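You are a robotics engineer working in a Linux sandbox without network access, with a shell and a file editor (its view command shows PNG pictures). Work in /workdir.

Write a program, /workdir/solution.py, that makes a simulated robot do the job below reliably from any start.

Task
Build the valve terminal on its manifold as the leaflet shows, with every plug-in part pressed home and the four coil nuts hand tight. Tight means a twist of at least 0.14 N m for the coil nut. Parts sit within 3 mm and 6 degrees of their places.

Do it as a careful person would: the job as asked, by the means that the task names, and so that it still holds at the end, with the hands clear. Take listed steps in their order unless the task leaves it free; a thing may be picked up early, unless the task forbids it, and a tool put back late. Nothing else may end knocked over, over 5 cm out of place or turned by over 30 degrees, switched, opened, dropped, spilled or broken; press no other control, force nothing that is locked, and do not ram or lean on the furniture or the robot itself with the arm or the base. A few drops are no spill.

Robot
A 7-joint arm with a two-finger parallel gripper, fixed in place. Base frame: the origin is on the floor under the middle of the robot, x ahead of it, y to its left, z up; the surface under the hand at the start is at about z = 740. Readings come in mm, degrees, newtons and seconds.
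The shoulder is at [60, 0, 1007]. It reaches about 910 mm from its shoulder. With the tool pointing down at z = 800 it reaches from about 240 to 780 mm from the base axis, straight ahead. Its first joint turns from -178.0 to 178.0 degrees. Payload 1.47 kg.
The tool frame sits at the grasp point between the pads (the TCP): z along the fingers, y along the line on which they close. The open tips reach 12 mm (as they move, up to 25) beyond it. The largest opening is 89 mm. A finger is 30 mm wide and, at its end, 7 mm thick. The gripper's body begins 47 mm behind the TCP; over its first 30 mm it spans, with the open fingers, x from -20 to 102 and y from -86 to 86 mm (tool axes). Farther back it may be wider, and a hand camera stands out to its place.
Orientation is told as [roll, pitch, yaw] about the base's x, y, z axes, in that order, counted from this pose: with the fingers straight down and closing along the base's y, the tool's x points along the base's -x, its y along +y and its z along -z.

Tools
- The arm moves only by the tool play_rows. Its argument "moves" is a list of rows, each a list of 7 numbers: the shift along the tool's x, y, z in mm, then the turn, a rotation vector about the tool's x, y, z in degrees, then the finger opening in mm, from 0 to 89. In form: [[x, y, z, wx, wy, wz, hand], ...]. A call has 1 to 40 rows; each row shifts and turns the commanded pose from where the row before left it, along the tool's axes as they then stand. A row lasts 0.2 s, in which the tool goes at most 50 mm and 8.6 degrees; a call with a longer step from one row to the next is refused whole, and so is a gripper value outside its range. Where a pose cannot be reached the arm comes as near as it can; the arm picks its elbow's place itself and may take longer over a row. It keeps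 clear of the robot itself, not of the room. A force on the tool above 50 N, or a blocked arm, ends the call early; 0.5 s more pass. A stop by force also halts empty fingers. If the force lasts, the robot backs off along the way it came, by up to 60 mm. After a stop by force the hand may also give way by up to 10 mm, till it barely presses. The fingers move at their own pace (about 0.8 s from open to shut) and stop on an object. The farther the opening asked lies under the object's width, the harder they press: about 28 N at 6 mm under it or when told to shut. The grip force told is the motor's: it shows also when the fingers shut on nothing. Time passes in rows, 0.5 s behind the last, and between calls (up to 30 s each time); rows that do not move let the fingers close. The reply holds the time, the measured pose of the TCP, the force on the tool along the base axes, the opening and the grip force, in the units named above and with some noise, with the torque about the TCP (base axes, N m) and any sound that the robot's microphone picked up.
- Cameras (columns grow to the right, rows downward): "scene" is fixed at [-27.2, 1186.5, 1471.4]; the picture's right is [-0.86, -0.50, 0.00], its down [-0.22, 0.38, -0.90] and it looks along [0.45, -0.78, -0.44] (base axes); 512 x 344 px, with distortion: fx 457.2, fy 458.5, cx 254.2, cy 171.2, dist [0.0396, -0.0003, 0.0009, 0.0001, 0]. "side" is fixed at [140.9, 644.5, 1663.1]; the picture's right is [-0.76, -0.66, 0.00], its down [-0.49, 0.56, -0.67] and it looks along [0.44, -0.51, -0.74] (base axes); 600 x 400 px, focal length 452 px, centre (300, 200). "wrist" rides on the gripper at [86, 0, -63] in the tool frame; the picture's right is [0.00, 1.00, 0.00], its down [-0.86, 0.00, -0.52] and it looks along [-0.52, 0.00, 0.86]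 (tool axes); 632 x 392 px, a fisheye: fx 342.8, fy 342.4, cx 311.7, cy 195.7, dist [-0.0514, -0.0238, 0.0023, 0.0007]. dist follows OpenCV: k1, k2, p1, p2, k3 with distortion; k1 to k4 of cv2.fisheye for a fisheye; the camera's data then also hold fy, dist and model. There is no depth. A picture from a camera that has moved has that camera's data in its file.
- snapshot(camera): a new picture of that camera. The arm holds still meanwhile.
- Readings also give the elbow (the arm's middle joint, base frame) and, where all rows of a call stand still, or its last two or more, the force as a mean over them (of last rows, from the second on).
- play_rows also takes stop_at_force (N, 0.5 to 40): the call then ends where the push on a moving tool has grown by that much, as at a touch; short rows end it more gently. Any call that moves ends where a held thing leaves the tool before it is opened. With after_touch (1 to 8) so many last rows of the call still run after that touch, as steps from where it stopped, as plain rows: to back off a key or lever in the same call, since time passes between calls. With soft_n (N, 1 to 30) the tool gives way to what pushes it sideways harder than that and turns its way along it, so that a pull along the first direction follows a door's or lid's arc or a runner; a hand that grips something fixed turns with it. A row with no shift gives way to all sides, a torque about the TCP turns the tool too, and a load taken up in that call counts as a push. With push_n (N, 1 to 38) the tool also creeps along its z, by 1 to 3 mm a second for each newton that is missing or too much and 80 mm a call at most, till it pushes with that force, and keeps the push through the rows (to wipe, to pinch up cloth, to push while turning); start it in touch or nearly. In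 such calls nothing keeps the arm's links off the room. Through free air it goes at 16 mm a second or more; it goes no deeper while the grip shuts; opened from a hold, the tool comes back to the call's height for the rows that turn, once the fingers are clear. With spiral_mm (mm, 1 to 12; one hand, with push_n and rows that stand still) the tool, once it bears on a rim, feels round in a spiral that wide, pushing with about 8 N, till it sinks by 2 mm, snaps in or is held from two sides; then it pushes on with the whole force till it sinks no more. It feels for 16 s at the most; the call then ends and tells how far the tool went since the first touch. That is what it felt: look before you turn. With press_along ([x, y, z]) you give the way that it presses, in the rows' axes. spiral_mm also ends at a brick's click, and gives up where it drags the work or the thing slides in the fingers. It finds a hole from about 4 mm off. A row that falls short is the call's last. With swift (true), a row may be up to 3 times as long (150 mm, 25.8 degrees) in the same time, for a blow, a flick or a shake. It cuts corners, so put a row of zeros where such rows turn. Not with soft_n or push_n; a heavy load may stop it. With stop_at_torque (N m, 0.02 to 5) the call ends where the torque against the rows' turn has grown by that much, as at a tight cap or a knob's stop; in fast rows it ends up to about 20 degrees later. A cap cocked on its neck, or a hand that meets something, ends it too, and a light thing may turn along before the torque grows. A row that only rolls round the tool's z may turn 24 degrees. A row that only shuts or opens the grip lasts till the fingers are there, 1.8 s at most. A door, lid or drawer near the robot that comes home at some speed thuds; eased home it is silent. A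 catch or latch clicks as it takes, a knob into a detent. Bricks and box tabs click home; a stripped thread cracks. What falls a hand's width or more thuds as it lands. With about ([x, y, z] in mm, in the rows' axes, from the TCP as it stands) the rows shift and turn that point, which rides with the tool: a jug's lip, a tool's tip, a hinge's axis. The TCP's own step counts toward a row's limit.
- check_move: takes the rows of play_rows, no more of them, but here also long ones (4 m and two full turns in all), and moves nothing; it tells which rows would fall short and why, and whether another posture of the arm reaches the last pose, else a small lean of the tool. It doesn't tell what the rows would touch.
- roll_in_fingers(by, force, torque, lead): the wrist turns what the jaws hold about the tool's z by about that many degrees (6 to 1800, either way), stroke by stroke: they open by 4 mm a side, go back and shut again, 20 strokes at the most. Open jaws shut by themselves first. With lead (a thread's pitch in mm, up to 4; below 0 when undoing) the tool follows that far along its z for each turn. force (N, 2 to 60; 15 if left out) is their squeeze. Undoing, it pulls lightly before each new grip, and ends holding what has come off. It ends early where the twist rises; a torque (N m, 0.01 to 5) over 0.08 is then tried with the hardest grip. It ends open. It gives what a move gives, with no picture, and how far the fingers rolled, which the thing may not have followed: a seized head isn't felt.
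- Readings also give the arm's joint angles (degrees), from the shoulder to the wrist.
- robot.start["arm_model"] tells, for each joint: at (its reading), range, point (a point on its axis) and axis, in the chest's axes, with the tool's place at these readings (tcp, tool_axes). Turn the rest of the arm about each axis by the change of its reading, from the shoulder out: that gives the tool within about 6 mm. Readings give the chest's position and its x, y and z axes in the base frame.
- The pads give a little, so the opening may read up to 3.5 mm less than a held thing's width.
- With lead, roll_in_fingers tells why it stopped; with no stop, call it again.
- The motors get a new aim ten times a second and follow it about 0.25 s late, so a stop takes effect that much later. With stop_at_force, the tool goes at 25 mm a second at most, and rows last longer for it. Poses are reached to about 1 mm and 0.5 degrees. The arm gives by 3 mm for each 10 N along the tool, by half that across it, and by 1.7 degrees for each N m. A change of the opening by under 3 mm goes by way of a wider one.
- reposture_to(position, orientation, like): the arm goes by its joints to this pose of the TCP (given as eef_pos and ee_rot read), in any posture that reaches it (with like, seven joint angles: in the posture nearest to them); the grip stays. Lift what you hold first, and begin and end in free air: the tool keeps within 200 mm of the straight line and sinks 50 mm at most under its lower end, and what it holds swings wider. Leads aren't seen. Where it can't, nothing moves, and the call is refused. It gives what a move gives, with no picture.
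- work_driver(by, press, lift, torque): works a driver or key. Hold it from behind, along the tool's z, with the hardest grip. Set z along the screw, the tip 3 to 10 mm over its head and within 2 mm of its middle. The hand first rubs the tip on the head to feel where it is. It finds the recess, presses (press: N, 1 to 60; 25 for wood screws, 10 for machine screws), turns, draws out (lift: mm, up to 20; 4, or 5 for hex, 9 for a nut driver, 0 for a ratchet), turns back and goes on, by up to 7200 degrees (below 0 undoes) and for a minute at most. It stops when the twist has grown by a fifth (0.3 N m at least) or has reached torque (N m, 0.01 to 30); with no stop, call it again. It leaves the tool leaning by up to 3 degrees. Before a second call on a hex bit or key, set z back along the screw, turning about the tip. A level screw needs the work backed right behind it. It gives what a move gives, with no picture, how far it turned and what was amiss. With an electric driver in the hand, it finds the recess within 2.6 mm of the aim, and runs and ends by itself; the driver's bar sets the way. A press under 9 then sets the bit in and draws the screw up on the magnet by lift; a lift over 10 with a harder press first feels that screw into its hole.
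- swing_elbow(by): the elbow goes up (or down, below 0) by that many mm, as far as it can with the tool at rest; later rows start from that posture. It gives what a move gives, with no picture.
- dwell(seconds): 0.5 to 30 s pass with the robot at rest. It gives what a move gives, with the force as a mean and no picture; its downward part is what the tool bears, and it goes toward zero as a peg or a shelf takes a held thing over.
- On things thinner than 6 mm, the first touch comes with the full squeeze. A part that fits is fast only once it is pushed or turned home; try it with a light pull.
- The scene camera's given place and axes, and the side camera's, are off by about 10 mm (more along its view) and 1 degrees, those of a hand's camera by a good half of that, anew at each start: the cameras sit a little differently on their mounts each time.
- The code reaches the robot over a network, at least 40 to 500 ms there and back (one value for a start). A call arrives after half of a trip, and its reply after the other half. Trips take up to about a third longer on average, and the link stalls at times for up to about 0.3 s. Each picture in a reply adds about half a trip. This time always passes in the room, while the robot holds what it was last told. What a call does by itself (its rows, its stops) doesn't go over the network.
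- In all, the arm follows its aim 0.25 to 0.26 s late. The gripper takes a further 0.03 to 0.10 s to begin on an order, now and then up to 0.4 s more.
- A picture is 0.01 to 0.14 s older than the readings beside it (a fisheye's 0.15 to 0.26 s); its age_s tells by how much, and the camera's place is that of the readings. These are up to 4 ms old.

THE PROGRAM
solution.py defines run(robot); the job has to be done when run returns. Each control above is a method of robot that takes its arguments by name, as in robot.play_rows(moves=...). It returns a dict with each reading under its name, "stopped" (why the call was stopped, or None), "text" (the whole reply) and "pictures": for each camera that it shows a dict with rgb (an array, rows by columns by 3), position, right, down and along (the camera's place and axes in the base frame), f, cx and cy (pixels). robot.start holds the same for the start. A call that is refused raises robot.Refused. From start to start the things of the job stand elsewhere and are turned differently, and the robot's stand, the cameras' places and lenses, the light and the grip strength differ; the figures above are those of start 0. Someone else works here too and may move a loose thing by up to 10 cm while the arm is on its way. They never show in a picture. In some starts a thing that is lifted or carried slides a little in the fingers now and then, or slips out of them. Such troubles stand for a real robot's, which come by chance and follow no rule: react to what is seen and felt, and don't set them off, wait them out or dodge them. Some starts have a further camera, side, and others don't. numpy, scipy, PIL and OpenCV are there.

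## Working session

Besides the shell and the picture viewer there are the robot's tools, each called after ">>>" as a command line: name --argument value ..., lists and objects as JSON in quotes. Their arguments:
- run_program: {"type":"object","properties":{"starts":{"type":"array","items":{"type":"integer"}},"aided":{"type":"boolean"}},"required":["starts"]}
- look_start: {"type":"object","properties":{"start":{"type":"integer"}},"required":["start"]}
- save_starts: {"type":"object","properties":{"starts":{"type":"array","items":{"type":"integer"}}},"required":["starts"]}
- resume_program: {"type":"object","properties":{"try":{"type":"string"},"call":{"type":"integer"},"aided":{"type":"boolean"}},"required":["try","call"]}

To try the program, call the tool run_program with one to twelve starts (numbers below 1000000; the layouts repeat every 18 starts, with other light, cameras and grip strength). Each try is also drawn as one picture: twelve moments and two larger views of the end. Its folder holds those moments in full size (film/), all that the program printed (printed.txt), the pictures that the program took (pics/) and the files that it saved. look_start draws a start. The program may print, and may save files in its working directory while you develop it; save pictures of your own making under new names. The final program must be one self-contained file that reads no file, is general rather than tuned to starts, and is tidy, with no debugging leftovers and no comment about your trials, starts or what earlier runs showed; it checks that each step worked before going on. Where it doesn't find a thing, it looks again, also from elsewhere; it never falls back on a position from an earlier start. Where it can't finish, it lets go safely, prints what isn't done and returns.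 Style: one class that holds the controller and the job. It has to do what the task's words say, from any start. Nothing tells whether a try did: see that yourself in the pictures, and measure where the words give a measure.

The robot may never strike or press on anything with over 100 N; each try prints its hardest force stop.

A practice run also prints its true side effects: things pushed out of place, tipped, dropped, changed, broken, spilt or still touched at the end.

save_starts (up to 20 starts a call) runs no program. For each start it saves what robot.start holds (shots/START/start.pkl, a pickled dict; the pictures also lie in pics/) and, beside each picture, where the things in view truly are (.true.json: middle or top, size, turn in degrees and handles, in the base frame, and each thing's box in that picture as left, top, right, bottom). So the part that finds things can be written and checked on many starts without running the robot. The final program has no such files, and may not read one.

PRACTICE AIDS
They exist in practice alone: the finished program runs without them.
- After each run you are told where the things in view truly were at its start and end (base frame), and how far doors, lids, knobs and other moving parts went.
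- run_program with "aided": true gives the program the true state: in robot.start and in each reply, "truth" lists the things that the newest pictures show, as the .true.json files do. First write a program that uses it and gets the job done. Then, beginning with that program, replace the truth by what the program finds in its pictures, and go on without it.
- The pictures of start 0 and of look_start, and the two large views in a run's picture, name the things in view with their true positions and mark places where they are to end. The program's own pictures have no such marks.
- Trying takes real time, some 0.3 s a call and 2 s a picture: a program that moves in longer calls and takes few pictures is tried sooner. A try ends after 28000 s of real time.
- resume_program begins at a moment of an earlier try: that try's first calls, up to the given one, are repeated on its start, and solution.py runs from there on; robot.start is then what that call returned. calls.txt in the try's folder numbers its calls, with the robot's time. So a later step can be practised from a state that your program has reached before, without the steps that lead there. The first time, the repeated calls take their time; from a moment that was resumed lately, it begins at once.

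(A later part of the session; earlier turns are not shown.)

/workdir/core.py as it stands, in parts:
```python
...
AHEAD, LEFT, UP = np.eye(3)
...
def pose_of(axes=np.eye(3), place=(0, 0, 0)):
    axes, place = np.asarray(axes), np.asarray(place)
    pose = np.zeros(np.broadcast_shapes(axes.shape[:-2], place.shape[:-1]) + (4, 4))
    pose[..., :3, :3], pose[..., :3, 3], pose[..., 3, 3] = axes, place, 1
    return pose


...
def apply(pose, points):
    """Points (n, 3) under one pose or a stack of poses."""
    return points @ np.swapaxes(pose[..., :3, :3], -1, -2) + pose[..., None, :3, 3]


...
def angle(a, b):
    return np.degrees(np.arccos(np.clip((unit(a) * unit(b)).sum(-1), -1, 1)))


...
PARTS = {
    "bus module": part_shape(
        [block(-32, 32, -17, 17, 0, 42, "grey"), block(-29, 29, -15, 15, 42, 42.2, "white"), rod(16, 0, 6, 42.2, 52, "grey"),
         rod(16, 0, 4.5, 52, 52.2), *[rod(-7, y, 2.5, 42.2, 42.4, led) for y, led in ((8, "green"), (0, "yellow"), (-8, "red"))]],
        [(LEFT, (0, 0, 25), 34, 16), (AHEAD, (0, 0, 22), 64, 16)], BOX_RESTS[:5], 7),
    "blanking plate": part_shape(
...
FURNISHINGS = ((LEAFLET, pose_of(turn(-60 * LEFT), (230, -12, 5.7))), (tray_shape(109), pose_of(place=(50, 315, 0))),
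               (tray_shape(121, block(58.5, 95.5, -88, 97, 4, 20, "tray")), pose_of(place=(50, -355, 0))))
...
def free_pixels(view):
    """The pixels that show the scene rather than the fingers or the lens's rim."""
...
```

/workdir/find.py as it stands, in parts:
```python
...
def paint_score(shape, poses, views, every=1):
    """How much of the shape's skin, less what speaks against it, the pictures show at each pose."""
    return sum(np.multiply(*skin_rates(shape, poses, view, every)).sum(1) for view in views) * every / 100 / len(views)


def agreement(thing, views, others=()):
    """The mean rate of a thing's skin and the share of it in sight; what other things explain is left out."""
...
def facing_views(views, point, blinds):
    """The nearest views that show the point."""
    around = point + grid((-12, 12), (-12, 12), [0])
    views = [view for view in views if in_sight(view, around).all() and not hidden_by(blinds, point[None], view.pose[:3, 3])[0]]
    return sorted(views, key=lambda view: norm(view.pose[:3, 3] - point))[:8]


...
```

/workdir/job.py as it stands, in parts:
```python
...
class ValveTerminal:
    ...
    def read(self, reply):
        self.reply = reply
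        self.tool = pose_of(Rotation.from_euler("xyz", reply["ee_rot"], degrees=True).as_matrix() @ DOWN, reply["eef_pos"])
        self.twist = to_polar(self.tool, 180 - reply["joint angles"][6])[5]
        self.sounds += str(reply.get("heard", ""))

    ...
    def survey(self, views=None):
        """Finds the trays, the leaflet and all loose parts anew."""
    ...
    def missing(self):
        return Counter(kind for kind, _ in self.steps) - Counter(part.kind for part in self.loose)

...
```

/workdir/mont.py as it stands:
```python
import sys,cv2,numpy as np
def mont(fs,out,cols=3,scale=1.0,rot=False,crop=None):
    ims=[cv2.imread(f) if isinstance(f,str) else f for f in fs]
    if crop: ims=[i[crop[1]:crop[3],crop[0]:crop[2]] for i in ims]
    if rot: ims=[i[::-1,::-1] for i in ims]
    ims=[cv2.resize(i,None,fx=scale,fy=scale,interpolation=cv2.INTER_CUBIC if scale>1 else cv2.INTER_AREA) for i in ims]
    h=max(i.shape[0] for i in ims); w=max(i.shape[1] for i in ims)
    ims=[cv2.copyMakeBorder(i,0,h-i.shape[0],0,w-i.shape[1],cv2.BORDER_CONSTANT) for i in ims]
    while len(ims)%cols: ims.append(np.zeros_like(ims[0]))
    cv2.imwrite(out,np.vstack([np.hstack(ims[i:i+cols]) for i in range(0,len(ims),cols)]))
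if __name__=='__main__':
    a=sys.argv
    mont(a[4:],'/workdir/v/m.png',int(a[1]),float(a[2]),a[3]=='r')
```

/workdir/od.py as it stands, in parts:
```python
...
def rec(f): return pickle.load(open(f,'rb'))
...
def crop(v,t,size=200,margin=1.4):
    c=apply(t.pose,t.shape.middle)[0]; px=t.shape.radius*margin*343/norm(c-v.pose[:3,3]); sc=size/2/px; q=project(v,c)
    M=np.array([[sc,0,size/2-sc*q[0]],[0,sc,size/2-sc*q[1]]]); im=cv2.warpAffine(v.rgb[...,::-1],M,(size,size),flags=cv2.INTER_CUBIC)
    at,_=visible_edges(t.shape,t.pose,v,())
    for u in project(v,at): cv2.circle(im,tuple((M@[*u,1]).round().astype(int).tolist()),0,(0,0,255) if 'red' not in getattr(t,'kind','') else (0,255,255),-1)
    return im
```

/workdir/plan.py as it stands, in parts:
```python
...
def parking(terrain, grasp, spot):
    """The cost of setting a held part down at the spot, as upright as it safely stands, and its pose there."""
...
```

```bash
cd /workdir && grep -E "< (confirm|look_in_hand|inspect|plug_in|survey|look_round|reachable)|!!|met |furnishing|> press|> park" runs/014_start0/log.txt | cut -c1-210 | head -90
```

```text
  60     82   met 0.78 [584.  34. 740.] [-3.8  4.2  6.8]
  60     82   met 0.85 [584.1  34.  740.2] [-3.7  4.5  6.8]
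  60     82    furnishing [234. -16.   5.] 0.99
  60     82    furnishing [ 50. 315.  -0.] 0.63
  60     82    furnishing [  51. -355.   -0.] 0.66
  60     82   < survey 17 missing {}  cpu 8.5
  61     82    < reachable_grasp bus module [ 74. 177.  29.] cost 0.8 lean 0 tilt 6 twist 188 w 34/52 hold [ 0.   0.  40.4] cpu 0.1
  63    100    < confirm True met 0.85 rate 41 moved [-0.2 -0.3  0. ] ERR [-0.5 -0.7  0.2] yaw 0.0 tilt 6/6 cpu 0.1
  72    117    < look_in_hand True met 0.62 moved [ 0.1  0.1 -0.2] pitch 0.2 new ERR [-0.1  0.3 -0.2] yaw -0.2 tilt 0/1 old ERR [ 0.   0.2 -0.4] yaw -0.2 tilt 0/1 cpu 0.1
  81    130   < plug_in True cpu 0.0
  86    136   < inspect [0.1 0.2] met 0.78 ERR [ 0.  -0.   0.3] yaw 0.0 tilt 0/0 cpu 0.3
  87    136    < reachable_grasp blanking plate [-105.   -7.   10.] cost 1.1 lean 0 tilt 0 twist 266 w 64/74 hold [ 0.   0.  24.9] cpu 0.1
  89    142    < confirm True met 0.99 rate 56 moved [ 0.2 -0.2 -0. ] ERR [0.8 0.1 0.3] yaw -0.2 tilt 0/0 cpu 0.2
  98    159    < look_in_hand True met 0.93 moved [-0.2  0.1  0.1] pitch -0.5 new ERR [-0.4  0.2  0.5] yaw 0.1 tilt 1/0 old ERR [-0.3  0.   0.6] yaw 0.1 tilt 0/0 cpu 0.1
 107    172   < plug_in True cpu 0.0
 112    178   < inspect [-0.  0.] met 0.86 ERR [ 0.  -0.   0.3] yaw 0.0 tilt 0/0 cpu 0.3
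 113    178    < reachable_grasp blue valve [116.  98.  28.] cost 0.8 lean 0 tilt 0 twist 203 w 64/82 hold [ 0.   0.  25.9] cpu 0.1
 115    185    < confirm True met 0.71 rate 52 moved [ 0.2 -0.2 -0. ] ERR [-0.1 -0.  -0.3] yaw -0.3 tilt 0/0 cpu 0.2
 126    203    < look_in_hand True met 0.77 moved [-0.4  0.1  0.1] pitch -0.1 new ERR [ 0.3  0.3 -0.2] yaw -0.1 tilt 0/0 old ERR [ 0.4 -0.1 -0.1] yaw -0.1 tilt 0/0 cpu 0.1
 135    216   < plug_in True cpu 0.0
 140    222   < inspect [0.2 0.4] met 0.75 ERR [-0.  -0.  -0.2] yaw 0.0 tilt 0/0 cpu 0.3
 141    222    < reachable_grasp green valve [ 86. 253.  31.] cost 1.4 lean 0 tilt 0 twist 316 w 64/82 hold [ 0.   0.  31.9] cpu 0.1
 143    232    < confirm True met 0.75 rate 56 moved [ 0.1  0.2 -0. ] ERR [ 0.2  0.  -0.3] yaw -0.1 tilt 0/0 cpu 0.2
 154    254    < look_in_hand True met 0.68 moved [-0.3  0.2  0.2] pitch -0.1 new ERR [0.1 0.1 0.2] yaw 0.1 tilt 0/0 old ERR [ 0.2 -0.2  0.3] yaw 0.0 tilt 0/0 cpu 0.1
 163    268   < plug_in True cpu 0.0
 168    273   < inspect [-0.3 -0.3] met 0.75 ERR [-0.  -0.  -0.2] yaw 0.0 tilt 0/0 cpu 0.3
 169    273    < reachable_grasp yellow valve [-219.  283.   27.] cost 0.4 lean 0 tilt 0 twist 268 w 22/40 hold [-2.   0.  30.9] cpu 0.1
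 171    283    < confirm True met 0.80 rate 50 moved [ 0.   0.1 -0. ] ERR [ 0.6  0.2 -0.3] yaw -0.1 tilt 0/0 cpu 0.2
 179    298    < look_in_hand True met 0.61 moved [0.  0.1 0.1] pitch 0.3 new ERR [ 0.1  0.2 -0.4] yaw -0.1 tilt 0/0 old ERR [ 0.1  0.3 -0.2] yaw -0.1 tilt 0/0 cpu 0.1
 188    312   < plug_in True cpu 0.0
 193    317   < inspect [0.7 0.1] met 0.78 ERR [-0.  -0.  -0.3] yaw 0.0 tilt 0/0 cpu 0.3
 194    317    < reachable_grasp red valve [105. 493.  27.] cost 6.2 lean 30 tilt 30 twist 190 w 64/82 hold [ 0.   6.6 29.4] cpu 0.1
 196    323    < confirm True met 0.83 rate 50 moved [ 0.2 -0.   0. ] ERR [-0.1  0.1 -0.3] yaw -0.4 tilt 0/0 cpu 0.2
 204    336   > park 
 207    342    !! park RuntimeError('it slipped out of the fingers')
 207    342   !! build_in RuntimeError('it slipped out of the fingers')
 269    438    furnishing [234. -16.   5.] 0.99
 269    438    furnishing [ 50. 315.  -0.] 0.62
 269    438    furnishing [  51. -355.   -0.] 0.62
 269    438   < survey 11 missing {'red valve': 1}  cpu 8.1
 329    534    furnishing [234. -16.   5.] 0.98
 329    534    furnishing [ 51. 315.  -0.] 0.63
 329    534    furnishing [  51. -355.   -0.] 0.66
 329    534   < survey 12 missing {}  cpu 9.8
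 330    534    < reachable_grasp red valve [-207.  461.   11.] cost 7.4 lean 68 tilt 22 twist 45 w 64/82 hold [  0. -17.  19.] cpu 0.1
 332    550    < confirm True met 0.78 rate 57 moved [-0.3  0.  -0. ] ERR [-0.5 -0.3  0.2] yaw 178.7 tilt 90/90 cpu 0.3
 338    561   > park 
 342    569    < look_in_hand True met 0.62 moved [-5.1  0.1 14.4] pitch -0.3 new ERR [0.6 0.1 0.2] yaw 97.0 tilt 90/90 old ERR [ 0.6 -0.7 15.5] yaw 96.9 tilt 90/90 cpu 0.2
 352    583    < reachable_grasp red valve [-220.  440.   11.] cost 7.1 lean 68 tilt 23 twist 32 w 64/82 hold [  0. -17.  19.] cpu 0.1
 354    590    < confirm True met 0.70 rate 49 moved [ 1.4 -0.6 -0. ] ERR [-0.4 -0.6  0.3] yaw -176.8 tilt 90/90 cpu 0.3
 358    598   > park 
 362    608    < look_in_hand True met 0.68 moved [-0.4  0.1  0.4] pitch -0.1 new ERR [-0.1 -0.3 -0.6] yaw -42.4 tilt 90/90 old ERR [-0.6 -0.3 -0.4] yaw -42.4 tilt 90/90 cpu 0.1
 372    621    < reachable_grasp red valve [-220.  440.   11.] cost 7.1 lean 68 tilt 23 twist 293 w 64/82 hold [  0. -17.  19.] cpu 0.1
 374    623    < confirm True met 0.72 rate 54 moved [-0.8  0.5 -0. ] ERR [0.2 0.5 0.3] yaw -177.0 tilt 90/90 cpu 0.2
 382    636   > park 
 386    639    < look_in_hand True met 0.61 moved [-0.2  0.2  0.3] pitch 0.5 new ERR [ 0.1 -0.   0.4] yaw -125.0 tilt 89/90 old ERR [-0.2 -0.2  0.6] yaw -124.9 tilt 90/90 cpu 0.1
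 391    646    !! park RuntimeError('it slipped out of the fingers')
 391    646   !! build_in RuntimeError('it slipped out of the fingers')
 453    740    furnishing [234. -16.   5.] 1.0
 453    740    furnishing [ 50. 314.  -0.] 0.56
 453    740    furnishing [  51. -355.   -0.] 0.63
 453    740   < survey 12 missing {} red valve [-202.  437.   27.] ERR [16.7 -5.1 16.7] yaw 3.4 tilt 0/90 cpu 7.1
 454    740    < reachable_grasp red valve [-202.  437.   27.] cost 0.8 lean 0 tilt 0 twist 294 w 64/82 hold [ 0.   0.  25.9] cpu 0.1
 456    752    < confirm False met 0.12 rate 42 moved [0. 0. 0.] ERR [16.7 -5.1 16.7] yaw 3.4 tilt 0/90 cpu 0.2
 470    773    < look_round 12 missing {}  cpu 1.1
 470    773    !! pick RuntimeError('it is not where it was')
 470    773   !! build_in RuntimeError('it is not where it was')
 471    773    < reachable_grasp red valve [-219.  442.   11.] cost 7.1 lean 68 tilt 22 twist 293 w 64/82 hold [  0. -17.  19.] cpu 0.1
 473    783    < confirm True met 0.71 rate 54 moved [ 0.1  0.  -0. ] ERR [ 0.4 -0.4  0.2] yaw -177.1 tilt 90/90 cpu 0.2
 481    796   > park 
 485    805    < look_in_hand True met 0.56 moved [-0.2  0.1  0.1] pitch -0.5 new ERR [ 0.2  0.1 -0.2] yaw -107.9 tilt 91/90 old ERR [ 0.3 -0.1 -0.2] yaw -107.9 tilt 90/90 cpu 0.1
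 495    818    < reachable_grasp red valve [-220.  440.   11.] cost 7.1 lean 68 tilt 23 twist 32 w 64/82 hold [  0. -17.  19.] cpu 0.1
 497    821    < confirm True met 0.69 rate 50 moved [ 0.9  0.3 -0. ] ERR [-0.3  0.2  0.3] yaw -177.5 tilt 90/90 cpu 0.2
 505    834   > park 
 509    837    < look_in_hand True met 0.54 moved [-0.2  0.1  0.1] pitch -1.0 new ERR [ 0.1 -0.4  0.5] yaw 27.1 tilt 91/90 old ERR [ 0.2 -0.6  0.4] yaw 27.1 tilt 90/90 cpu 0.1
 516    847    < reachable_grasp red valve [-220.  440.   11.] cost 7.1 lean 68 tilt 23 twist 32 w 64/82 hold [  0. -17.  19.] cpu 0.1
 518    850    < confirm True met 0.73 rate 49 moved [ 0.5 -1.  -0. ] ERR [-0.4 -0.1  0.3] yaw -176.9 tilt 90/90 cpu 0.2
 524    861   > park 
 528    864    < look_in_hand True met 0.57 moved [-0.1  0.1  0.3] pitch -0.5 new ERR [-0.2  0.   0.5] yaw -165.9 tilt 90/90 old ERR [-0.  -0.2  0.7] yaw -165.9 tilt 90/90 cpu 0.1
 538    877    < reachable_grasp red valve [-220.  440.   11.] cost 7.1 lean 68 tilt 23 twist 32 w 64/82 hold [  0. -17.  19.] cpu 0.1
 540    880    < confirm True met 0.73 rate 50 moved [-0.5  0.2 -0. ] ERR [0.5 0.2 0.3] yaw -177.1 tilt 90/90 cpu 0.2
 547    891   > park 
 551    894    < look_in_hand True met 0.56 moved [-0.1  0.1  0.2] pitch -0.4 new ERR [-0.3 -0.1  0.6] yaw 28.0 tilt 90/90 old ERR [-0.1 -0.3  0.7] yaw 28.0 tilt 90/90 cpu 0.1
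 560    907    < reachable_grasp red valve [-220.  440.   11.] cost 7.1 lean 68 tilt 23 twist 32 w 64/82 hold [  0. -17.  19.] cpu 0.1
 562    910    < confirm True met 0.67 rate 50 moved [ 0.2 -0.5 -0. ] ERR [ 0.1 -0.5  0.3] yaw -177.3 tilt 90/90 cpu 0.2
 570    922   > park 
 574    925    < look_in_hand True met 0.60 moved [-0.3  0.   0.3] pitch -0.3 new ERR [ 0.1  0.  -0.1] yaw -17.0 tilt 90/90 old ERR [ 0.2 -0.4  0. ] yaw -17.0 tilt 90/90 cpu 0.1
```

```bash
cd /workdir && for s in 10 12; do grep -E "stop_at_torque" runs/014_start$s/log.txt | head -16 | sed -E "s/\{'moves': ([0-9]+), 'push_n': 3, 'stop_at_torque': /\1 /" | cut -c1-170; echo; done; sed -n '/^ 196 /,/^ 208 /p' runs/014_start0/log.txt | cut -c1-220;  sed -n '/^ 332 /,/^ 343 /p' runs/014_start0/log.txt | cut -c1-220; sed -n '/^ 386 /,/^ 392 /p' runs/014_start0/log.txt | cut -c1-220; grep -B4 -A1 "slipped" runs/014_start12/log.txt | head -8 | cut -c1-220; grep -h "STOP" runs/014_*/log.txt | grep -v torque | cut -c1-230 | head -20
```

```text
 441    735    . 40 0.1} [549.1, 276.0, 858.5] [0.0, -0.4, 55.2] F [1.9, 1.7, 2.9] Tz 0.02 w 21.2 22.0  
 442    736    . 1 0.1} [549.1, 276.0, 858.5] [0.0, -0.4, 55.2] F [1.9, 2.7, 1.9] Tz 0.02 w 21.2 21.8  
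 449    750    . 17 0.07} [549.1, 275.9, 851.5] [-0.2, 0.2, 44.1] F [-0.66, -1.06, 2.27] Tz -0.07 w 22.3 8.5  
 455    763    . 17 0.07} [549.2, 275.6, 851.8] [0.2, -0.1, 44.1] F [-1.48, 0.15, 3.27] Tz 0.03 w 22.3 8.3  
 465    782    . 17 0.07} [549.4, 275.8, 850.4] [-0.2, 0.0, 44.5] F [-0.99, -0.38, 2.76] Tz -0.05 w 22.1 8.2  {'heard': 'pop'}
 475    800    . 17 0.07} [548.7, 275.1, 850.7] [0.0, -0.1, 44.0] F [-0.01, 0.53, 2.65] Tz 0.0 w 22.1 8.2  {'heard': 'snap'}
 481    814    . 17 0.07} [549.0, 275.6, 851.7] [-0.2, 0.1, 44.2] F [0.08, -0.86, 2.85] Tz 0.02 w 22.1 8.0  
 491    829    . 17 0.07} [549.8, 274.6, 850.4] [0.0, -0.1, -37.7] F [1.1, 0.7, -0.2] Tz -0.01 w 21.8 7.7 STOP stopped in row 4: the torque grew by the amount asked; the 
 501    848    . {'moves': 38, 'stop_at_torque': 0.19} [549.5, 275.5, 853.2] [0.0, 0.3, -162.8] F [0.0, 0.0, 0.2] Tz -0.01 w 21.5 22.4 STOP stopped in row 24: the torque 
 507    857    . 17 0.07} [548.5, 275.7, 851.8] [-0.3, 0.0, -13.3] F [-0.2, -0.6, 0.2] Tz 0.04 w 21.7 9.3 STOP stopped in row 2: the torque grew by the amount asked; the 
 517    870    . {'moves': 38, 'stop_at_torque': 0.19} [548.9, 274.9, 852.9] [0.0, 0.2, -133.2] F [0.1, 0.2, 0.3] Tz 0.0 w 21.8 22.0 STOP stopped in row 3: the torque gre
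 527    886    . 17 0.07} [549.4, 276.0, 847.2] [0.0, -0.2, -132.3] F [-0.4, 0.7, 1.2] Tz 0.06 w 21.6 8.2 STOP stopped in row 8: the torque grew by the amount asked; the 
 536    897    . {'moves': 38, 'stop_at_torque': 0.19} [549.2, 275.4, 852.7] [-0.2, -0.2, -132.6] F [-1.5, 0.7, 0.2] Tz 0.01 w 21.7 21.8 STOP stopped in row 3: the torque
 544    908    . 17 0.07} [548.1, 275.8, 852.0] [-0.3, -0.1, -13.4] F [-1.3, -2.0, 0.4] Tz 0.0 w 21.7 9.0 STOP stopped in row 2: the torque grew by the amount asked; the 
 554    921    . {'moves': 38, 'stop_at_torque': 0.19} [549.5, 276.1, 852.7] [0.1, -0.2, -132.9] F [-1.3, 1.4, 0.9] Tz -0.05 w 21.8 21.7 STOP stopped in row 3: the torque
 560    929    . 17 0.07} [549.4, 274.5, 851.4] [0.3, 0.2, -18.7] F [-0.1, 0.5, 0.0] Tz -0.05 w 22.0 10.5 STOP stopped in row 3: the torque grew by the amount asked; the 

 445    713    . 40 0.1} [548.5, 75.5, 857.7] [0.0, 0.2, 24.6] F [0.6, -0.1, 2.7] Tz 0.0 w 22.1 27.8  
 446    714    . 1 0.1} [548.5, 75.5, 857.7] [0.0, 0.2, 24.6] F [1.0, -0.6, 3.0] Tz 0.01 w 22.1 27.8  
 456    731    . 17 0.07} [549.4, 76.0, 850.4] [-0.2, 0.4, 23.5] F [1.75, -1.2, 2.59] Tz 0.03 w 21.3 8.0  
 466    749    . 17 0.07} [549.0, 76.0, 850.9] [-0.1, -0.1, 23.5] F [-0.85, -0.05, 2.57] Tz 0.06 w 21.1 8.1  
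 476    766    . 17 0.07} [548.4, 75.7, 851.1] [-0.3, 0.0, 23.5] F [-0.19, 0.06, 3.07] Tz 0.04 w 21.2 8.1  
 485    783    . 17 0.07} [549.3, 75.7, 851.4] [0.2, 0.0, 23.6] F [-0.86, -0.13, 2.95] Tz 0.0 w 20.9 8.8  
 491    796    . 17 0.07} [548.9, 75.7, 851.7] [-0.1, 0.0, 23.6] F [-0.29, -0.23, 2.95] Tz 0.01 w 21.1 8.0  
 501    811    . 17 0.07} [549.2, 75.6, 851.3] [0.0, -0.3, -41.4] F [-0.3, -0.1, -0.2] Tz 0.03 w 21.4 9.8 STOP stopped in row 3: the torque grew by the amount asked; the 
 511    826    . {'moves': 38, 'stop_at_torque': 0.19} [549.2, 75.9, 852.5] [0.1, 0.1, -164.6] F [0.6, -0.9, -0.4] Tz 0.01 w 21.1 27.6 STOP stopped in row 11: the torque 
 521    839    . 17 0.07} [549.0, 75.5, 852.1] [0.3, 0.1, -18.6] F [0.2, -0.4, 0.3] Tz 0.01 w 21.6 9.7 STOP stopped in row 2: the torque grew by the amount asked; the com
 528    851    . {'moves': 38, 'stop_at_torque': 0.19} [549.3, 75.6, 852.4] [0.0, 0.2, -164.5] F [-1.0, -0.4, 0.2] Tz 0.04 w 21.1 27.9 STOP stopped in row 11: the torque 
 538    864    . 17 0.07} [548.9, 75.6, 851.5] [-0.1, 0.3, -21.4] F [-1.5, -0.1, -0.6] Tz 0.01 w 21.5 10.5 STOP stopped in row 2: the torque grew by the amount asked; the
 546    878    . {'moves': 38, 'stop_at_torque': 0.19} [548.5, 75.5, 852.7] [0.0, 0.3, -168.8] F [0.7, -1.5, -0.1] Tz -0.06 w 21.5 28.4 STOP stopped in row 15: the torque
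 552    886    . 17 0.07} [548.6, 75.9, 851.4] [-0.1, -0.1, -25.1] F [1.3, -0.2, 0.2] Tz -0.01 w 22.1 10.8 STOP stopped in row 3: the torque grew by the amount asked; the
 562    902    . {'moves': 38, 'stop_at_torque': 0.19} [549.5, 76.0, 852.5] [0.2, -0.2, -167.2] F [0.7, -0.6, -0.3] Tz -0.06 w 21.4 27.7 STOP stopped in row 13: the torqu
 568    911    . 17 0.07} [549.1, 75.3, 851.7] [0.0, -0.1, -24.1] F [0.5, -0.5, -0.2] Tz 0.01 w 21.8 10.7 STOP stopped in row 3: the torque grew by the amount asked; the 

 196    323     picture 36
 196    323    < confirm True met 0.83 rate 50 moved [ 0.2 -0.   0. ] ERR [-0.1  0.1 -0.3] yaw -0.4 tilt 0/0 cpu 0.2
 197    325    . {'moves': 2} [685.8, 521.5, 830.7] [0.0, 30.0, -130.5] F [-0.1, 0.5, 0.6] Tz -0.02 w 81.5 0.1  
 198    326    . {'moves': 2} [684.2, 522.4, 830.4] [0.0, 30.0, -130.5] F [-0.7, -0.2, 0.4] Tz 0.0 w 81.5 0.1  
 199    327    . {'moves': 2} [684.2, 522.5, 830.5] [0.0, 30.0, -130.5] F [0.1, -0.9, 0.3] Tz 0.02 w 81.5 0.0  
 200    328    . {'moves': 2} [684.8, 521.4, 830.3] [0.0, 30.0, -130.0] F [0.5, -0.6, -0.3] Tz 0.05 w 81.5 0.0  
 201    329    . {'moves': 2} [684.2, 522.3, 830.0] [0.0, 30.0, -130.5] F [-0.2, -0.7, 0.4] Tz 0.0 w 81.5 0.1  
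 202    333    . {'moves': 3, 'stop_at_force': 6} [685.5, 521.6, 770.0] [0.0, 30.0, -130.5] F [0.0, 0.2, 0.3] Tz -0.01 w 81.5 0.0  
 203    335    . {'moves': 2} [685.3, 521.9, 770.4] [-0.1, 30.0, -130.5] F [-0.01, -0.04, 0.21] Tz -0.02 w 64.1 28.2  
 204    336    . {'moves': 4} [685.5, 522.0, 784.8] [-0.1, 30.0, -130.5] F [1.3, -0.3, -0.9] Tz -0.01 w 64.1 28.1  
 204    336   > bring_over 
 204    336   > park 
 207    342    . {'moves': 24} [399.4, 458.0, 842.1] [-0.1, 30.0, 149.8] F [-0.1, 0.9, -0.7] Tz 0.0 w 0.0 20.6 STOP stopped in row 22: the held thing left the tool; the commanded pose is now the measured on {'stopped in 
 207    342    !! park RuntimeError('it slipped out of the fingers')
 207    342   !! build_in RuntimeError('it slipped out of the fingers')
 207    342  > build_in red valve ========
 207    342   > survey 
 208    343    . {'moves': 2} [399.6, 457.9, 842.0] [-0.1, 30.0, 149.8] F [-0.35, -0.31, -0.01] Tz 0.0 w 0.0 20.5  
 332    550     picture 77
 332    550    < confirm True met 0.78 rate 57 moved [-0.3  0.  -0. ] ERR [-0.5 -0.3  0.2] yaw 178.7 tilt 90/90 cpu 0.3
 333    552    . {'moves': 2} [378.7, 486.6, 832.5] [0.0, 22.6, 101.8] F [-0.6, 0.0, -0.5] Tz -0.01 w 81.8 0.0  
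 334    553    . {'moves': 2} [378.8, 486.8, 833.4] [0.0, 22.6, 101.8] F [-0.1, -0.2, 1.1] Tz 0.03 w 81.8 0.1  
 335    554    . {'moves': 2} [378.4, 486.5, 833.0] [0.0, 22.6, 101.8] F [0.1, -0.1, 0.8] Tz 0.0 w 81.8 0.0  
 336    558    . {'moves': 3, 'stop_at_force': 6} [379.4, 486.2, 768.1] [0.1, 22.7, 101.8] F [-0.2, -0.9, -1.0] Tz 0.01 w 81.8 0.0  
 337    559    . {'moves': 2} [379.2, 486.1, 768.4] [0.2, 22.7, 101.8] F [-0.16, 0.22, 0.26] Tz -0.03 w 63.9 27.8  
 338    561    . {'moves': 4} [379.5, 486.9, 783.8] [0.1, 22.6, 101.8] F [0.0, 1.4, 1.7] Tz -0.02 w 63.7 26.1  
 338    561   > bring_over 
 338    561   > park 
 341    569    . {'moves': 36} [364.7, 483.3, 837.7] [-0.5, 22.7, -90.3] F [0.05, 0.22, -0.97] Tz -0.01 w 63.7 26.1  
 341    569    > look_in_hand 
 342    569     picture 78
 342    569    < look_in_hand True met 0.62 moved [-5.1  0.1 14.4] pitch -0.3 new ERR [0.6 0.1 0.2] yaw 97.0 tilt 90/90 old ERR [ 0.6 -0.7 15.5] yaw 96.9 tilt 90/90 cpu 0.2
 343    571    . {'moves': 2} [365.1, 482.4, 833.8] [0.0, 22.9, -90.1] F [0.3, -0.6, -1.1] Tz 0.01 w 63.7 25.8  
 386    639     picture 82
 386    639    < look_in_hand True met 0.61 moved [-0.2  0.2  0.3] pitch 0.5 new ERR [ 0.1 -0.   0.4] yaw -125.0 tilt 89/90 old ERR [-0.2 -0.2  0.6] yaw -124.9 tilt 90/90 cpu 0.1
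 387    640    . {'moves': 2} [369.8, 472.5, 820.3] [0.0, -23.2, -10.0] F [-0.5, -0.5, -1.3] Tz 0.02 w 64.3 27.4  
 388    642    . {'moves': 2} [371.5, 472.3, 819.6] [-0.1, -23.2, -10.0] F [-1.2, 0.2, -0.9] Tz -0.02 w 64.3 27.9  
 389    643    . {'moves': 2} [371.1, 472.7, 819.3] [0.0, -22.4, -10.0] F [0.0, 0.1, -1.4] Tz -0.01 w 64.3 28.0  
 390    644    . {'moves': 2} [371.1, 472.7, 818.9] [-0.1, -23.2, -9.9] F [1.1, -0.1, -1.4] Tz -0.03 w 64.3 28.1  
 391    646    . {'moves': 2, 'stop_at_force': 3} [370.8, 471.6, 791.4] [-0.2, -23.1, -10.0] F [1.1, -0.4, 0.7] Tz -0.01 w 0.1 19.5 STOP stopped in row 1: the held thing left the tool; the commanded pose is now the measu
 391    646    !! park RuntimeError('it slipped out of the fingers')
 391    646   !! build_in RuntimeError('it slipped out of the fingers')
 391    646  > build_in red valve ========
 391    646   > survey 
 392    647    . {'moves': 2} [371.2, 471.8, 824.0] [-0.1, -23.1, -10.0] F [0.2, 0.4, -0.2] Tz -0.01 w 0.1 20.3  
 149    237    . {'moves': 2} [643.5, 482.1, 768.9] [-0.1, 15.2, -133.4] F [0.12, -0.09, 0.17] Tz 0.02 w 64.1 27.6  
 150    238    . {'moves': 4} [643.5, 482.8, 783.4] [-0.1, 15.1, -133.4] F [0.6, -0.7, -1.4] Tz 0.01 w 64.1 27.9  
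 150    238   > bring_over 
 152    241    . {'moves': 22} [648.5, 281.4, 877.5] [0.9, 12.1, -117.5] F [1.8, -2.2, 0.4] Tz 0.03 w 0.0 20.8 STOP stopped in row 10: the held thing left the tool; the commanded pose is now the measured on {'heard': 'th
 152    241    !! bring_over RuntimeError('it slipped out of the fingers')
 152    241   !! build_in RuntimeError('it slipped out of the fingers')
 152    241  > build_in green valve ========
--
  79    128    . {'moves': 8, 'push_n': 12, 'spiral_mm': 4} [583.6, 175.0, 814.5] [0.0, -0.4, 0.2] F [-1.61, -0.93, 4.08] Tz -0.01 w 34.2 28.1 STOP stopped in row 8: it sank and bears again, or is held from two sides; the commande
 105    170    . {'moves': 8, 'push_n': 12, 'spiral_mm': 4} [583.9, 34.2, 798.5] [0.0, 0.2, 90.1] F [-1.92, -0.46, 4.32] Tz 0.0 w 64.0 28.3 STOP stopped in row 8: it sank and bears again, or is held from two sides; the commanded p
 133    214    . {'moves': 8, 'push_n': 12, 'spiral_mm': 4} [583.9, 125.1, 800.2] [-0.2, -0.1, 90.4] F [-2.05, -0.03, 2.95] Tz 0.02 w 64.1 28.3 STOP stopped in row 8: it sank and bears again, or is held from two sides; the command
 161    265    . {'moves': 8, 'push_n': 12, 'spiral_mm': 4} [583.9, 80.6, 806.9] [0.1, 0.1, 89.5] F [-2.98, -0.2, 5.3] Tz -0.02 w 64.2 27.4 STOP stopped in row 8: it sank and bears again, or is held from two sides; the commanded p
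 186    309    . {'moves': 8, 'push_n': 12, 'spiral_mm': 4} [581.0, -11.9, 805.7] [-0.1, 0.1, 180.0] F [-1.41, -0.83, 3.12] Tz 0.02 w 22.1 28.4 STOP stopped in row 8: it sank and bears again, or is held from two sides; the command
 207    342    . {'moves': 24} [399.4, 458.0, 842.1] [-0.1, 30.0, 149.8] F [-0.1, 0.9, -0.7] Tz 0.0 w 0.0 20.6 STOP stopped in row 22: the held thing left the tool; the commanded pose is now the measured on {'stopped in row 22': '
 349    580    . {'moves': 10, 'stop_at_force': 1.5} [365.8, 482.1, 784.0] [0.0, 22.9, -90.1] F [-0.8, 0.5, 0.4] Tz -0.05 w 63.7 26.2 STOP stopped in row 6: the force on the tool changed by as much as was asked; the commanded pos 
 369    618    . {'moves': 9, 'stop_at_force': 1.5} [371.1, 473.2, 768.1] [0.0, -22.2, -10.3] F [0.2, -0.6, 0.0] Tz -0.01 w 64.5 27.7 STOP stopped in row 4: the force on the tool changed by as much as was asked; the commanded pos 
 391    646    . {'moves': 2, 'stop_at_force': 3} [370.8, 471.6, 791.4] [-0.2, -23.1, -10.0] F [1.1, -0.4, 0.7] Tz -0.01 w 0.1 19.5 STOP stopped in row 1: the held thing left the tool; the commanded pose is now the measured one {'
 492    816    . {'moves': 9, 'stop_at_force': 1.5} [364.9, 484.4, 769.4] [0.2, -22.2, 89.6] F [0.3, -0.7, 0.1] Tz 0.03 w 64.2 27.4 STOP stopped in row 8: the force on the tool changed by as much as was asked; the commanded pos {'
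 513    845    . {'moves': 9, 'stop_at_force': 1.5} [365.1, 481.1, 768.9] [-0.2, -21.2, 90.2] F [0.1, 0.5, 0.1] Tz 0.02 w 63.8 28.2 STOP stopped in row 6: the force on the tool changed by as much as was asked; the commanded pos {'
 535    874    . {'moves': 9, 'stop_at_force': 1.5} [363.4, 482.1, 767.5] [-0.1, -22.4, 90.1] F [-0.3, 0.2, 0.7] Tz -0.01 w 64.2 27.7 STOP stopped in row 6: the force on the tool changed by as much as was asked; the commanded pos 
 557    904    . {'moves': 10, 'stop_at_force': 1.5} [364.0, 482.0, 769.1] [-0.1, -22.1, 90.1] F [0.8, -0.6, -0.8] Tz 0.01 w 63.8 28.3 STOP stopped in row 7: the force on the tool changed by as much as was asked; the commanded pos
 581    936    . {'moves': 9, 'stop_at_force': 1.5} [364.6, 482.1, 769.6] [0.0, -22.0, 90.0] F [1.4, 0.4, -0.8] Tz 0.01 w 63.8 28.2 STOP stopped in row 6: the force on the tool changed by as much as was asked; the commanded pos {'
  77    122    . {'moves': 8, 'push_n': 12, 'spiral_mm': 4} [534.6, 324.7, 812.1] [-0.1, 0.0, -0.2] F [-1.3, -0.2, 3.13] Tz 0.01 w 34.1 22.1 STOP stopped in row 8: it sank and bears again, or is held from two sides; the commanded 
 105    164    . {'moves': 8, 'push_n': 12, 'spiral_mm': 4} [532.9, 183.8, 805.8] [0.0, 0.5, -180.0] F [-1.15, -0.38, 3.87] Tz 0.03 w 21.9 21.7 STOP stopped in row 8: it sank and bears again, or is held from two sides; the command
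 128    203    . {'moves': 8, 'push_n': 12, 'spiral_mm': 4} [534.4, 275.0, 801.1] [-0.3, 0.0, -90.1] F [-1.33, -1.01, 2.59] Tz 0.0 w 64.0 21.5 STOP stopped in row 8: it sank and bears again, or is held from two sides; the commande
 156    251    . {'moves': 8, 'push_n': 12, 'spiral_mm': 4} [534.3, 230.6, 800.2] [-0.3, 0.2, -89.9] F [-1.32, -0.46, 2.7] Tz 0.04 w 64.2 22.1 STOP stopped in row 8: it sank and bears again, or is held from two sides; the commande
 188    300    . {'moves': 10, 'stop_at_force': 1.5} [377.6, 240.2, 773.0] [0.0, 16.2, -60.1] F [1.2, 0.1, 0.6] Tz 0.02 w 22.0 22.3 STOP stopped in row 6: the force on the tool changed by as much as was asked; the commanded pos {'
 210    334    . {'moves': 8, 'push_n': 12, 'spiral_mm': 4} [531.5, 137.7, 803.2] [-0.2, 0.7, 180.0] F [-1.83, 0.11, 2.76] Tz 0.05 w 21.8 21.5 STOP stopped in row 8: it sank and bears again, or is held from two sides; the commande
```

```bash
cd /workdir && export OMP_NUM_THREADS=1
cat > rp.py <<'E'
"""replay helpers for dev runs"""
import od
from od import *
exec(open('/workdir/job.py').read(),od.__dict__)
ValveTerminal=od.ValveTerminal
T=make_thing
def raw(run,n): return rec(f'/workdir/runs/{run}/v{n:03d}.pkl')
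def load(run,n,mount=None):
    d=raw(run,n); v=SimpleNamespace(**d); v.rgb=cv2.imdecode(np.frombuffer(d['png'],np.uint8),1); del v.png; v.n=n
    if mount is not None: v.pose=v.told@mount
    v.free=free_pixels(v); return v
def job(run,n):
    s=raw(run,n)['state']; j=ValveTerminal.__new__(ValveTerminal); mk=lambda l:[T(PARTS[k],p,k) for k,p in l]
    j.manifold,j.mount,j.balance,j.steps,j.opening=s['manifold'],s['mount'],s['balance'],s['steps'],s['opening']; j.surveys=1
    j.furnishings=[T(sh,p) for (sh,_),p in zip(FURNISHINGS,s['furn'])]; j.loose=mk(s['loose']); j.built=mk(s['built']); h=s['held']
    j.held=h and SimpleNamespace(part=T(PARTS[h[0]],None,h[0]),hold=h[1],width=h[2],most_lean=h[3]); return j
def groups(run,word):
    """picture numbers of each survey / look_round"""
    out=[];cur=None
    for l in open(f'/workdir/runs/{run}/log.txt'):
        w=l.split()
        if len(w)<4: continue
        if w[2]=='>' and w[3]==word: cur=[]; out.append(cur)
        elif w[2]=='<' and w[3]==word: cur=None
        elif w[2]=='picture' and cur is not None: cur.append(int(w[3]))
    return [g for g in out if g]
def show(v,path=None):
    return v.rgb[...,::-1]
E
cat > t19.py <<'E'
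from rp import *
import sys
run=sys.argv[1]; kind=sys.argv[2]; at=np.array(eval(sys.argv[3]),float); ims=[]
g0=od.guesses_at; s0=od.settled
for gi in map(int,sys.argv[4:]):
    g=groups(run,'survey')[gi]; j=job(run,g[0]); vs=[load(run,n) for n in g]; c=apply(j.manifold,at)[0]; print('survey',g[0],len(g))
    def ga(k,place,views):
        r=g0(k,place,views)
        if k==kind and norm((place-c)[:2])<50: print(' ',apply(inv(j.manifold),place).round(),len(views),[(round(x.score),int(angle(x.pose[:3,2],UP)),round(agreement(x,views)[0])) for x in r])
        return r
    def st(*a):
        r=s0(*a)
        if norm((r[0][:3,3]-c)[:2])<50: print('  settled',apply(inv(j.manifold),r[0][:3,3]).round(),r[0][2,:3],round(r[1],2),round(paint_score(a[0],r[0][None],a[2])[0]))
        return r
    od.guesses_at=ga; od.settled=st; j.survey(vs); print(j.missing())
    t=[p for p in j.loose if p.kind==kind] or [T(PARTS[kind],pose_of(place=c),kind)]
    fv=facing_views(vs,c,[]); ims.append(np.hstack([crop(v,t[0],250,1.6) for v in fv[:5]]+[np.zeros((250,250,3),np.uint8)]*(5-len(fv[:5]))))
cv2.imwrite('v/m.png',np.vstack(ims))
E
python3 t19.py 014_start0 "red valve" "(-210,450,10)" 0 1 2
```

```text
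survey 37 20
Counter({'red valve': 1})
survey 57 20
  [[-210.  446.   -0.]] 3 [(901, 0, 47), (939, 0, 43), (1026, 89, 55), (884, 89, 48), (710, 89, 39)]
  settled [[-202.  434.   11.]] [-0. -1.  0.] 0.87 1013
  settled [[-204.  445.   -0.]] [-0.  0.  1.] 0.42 807
  settled [[-204.  445.   -0.]] [ 0. -0.  1.] 0.53 797
  settled [[-202.  434.   11.]] [0. 1. 0.] 0.65 880
Counter()
survey 83 20
  [[-202.  414.   -0.]] 3 [(665, 0, 42), (626, 0, 34), (484, 89, 37), (395, 89, 32), (449, 0, 24)]
  settled [[-202.  437.   -0.]] [-0.  0.  1.] 0.5 565
  settled [[-204.  436.   -0.]] [-0.  0.  1.] 0.48 531
Counter()
```

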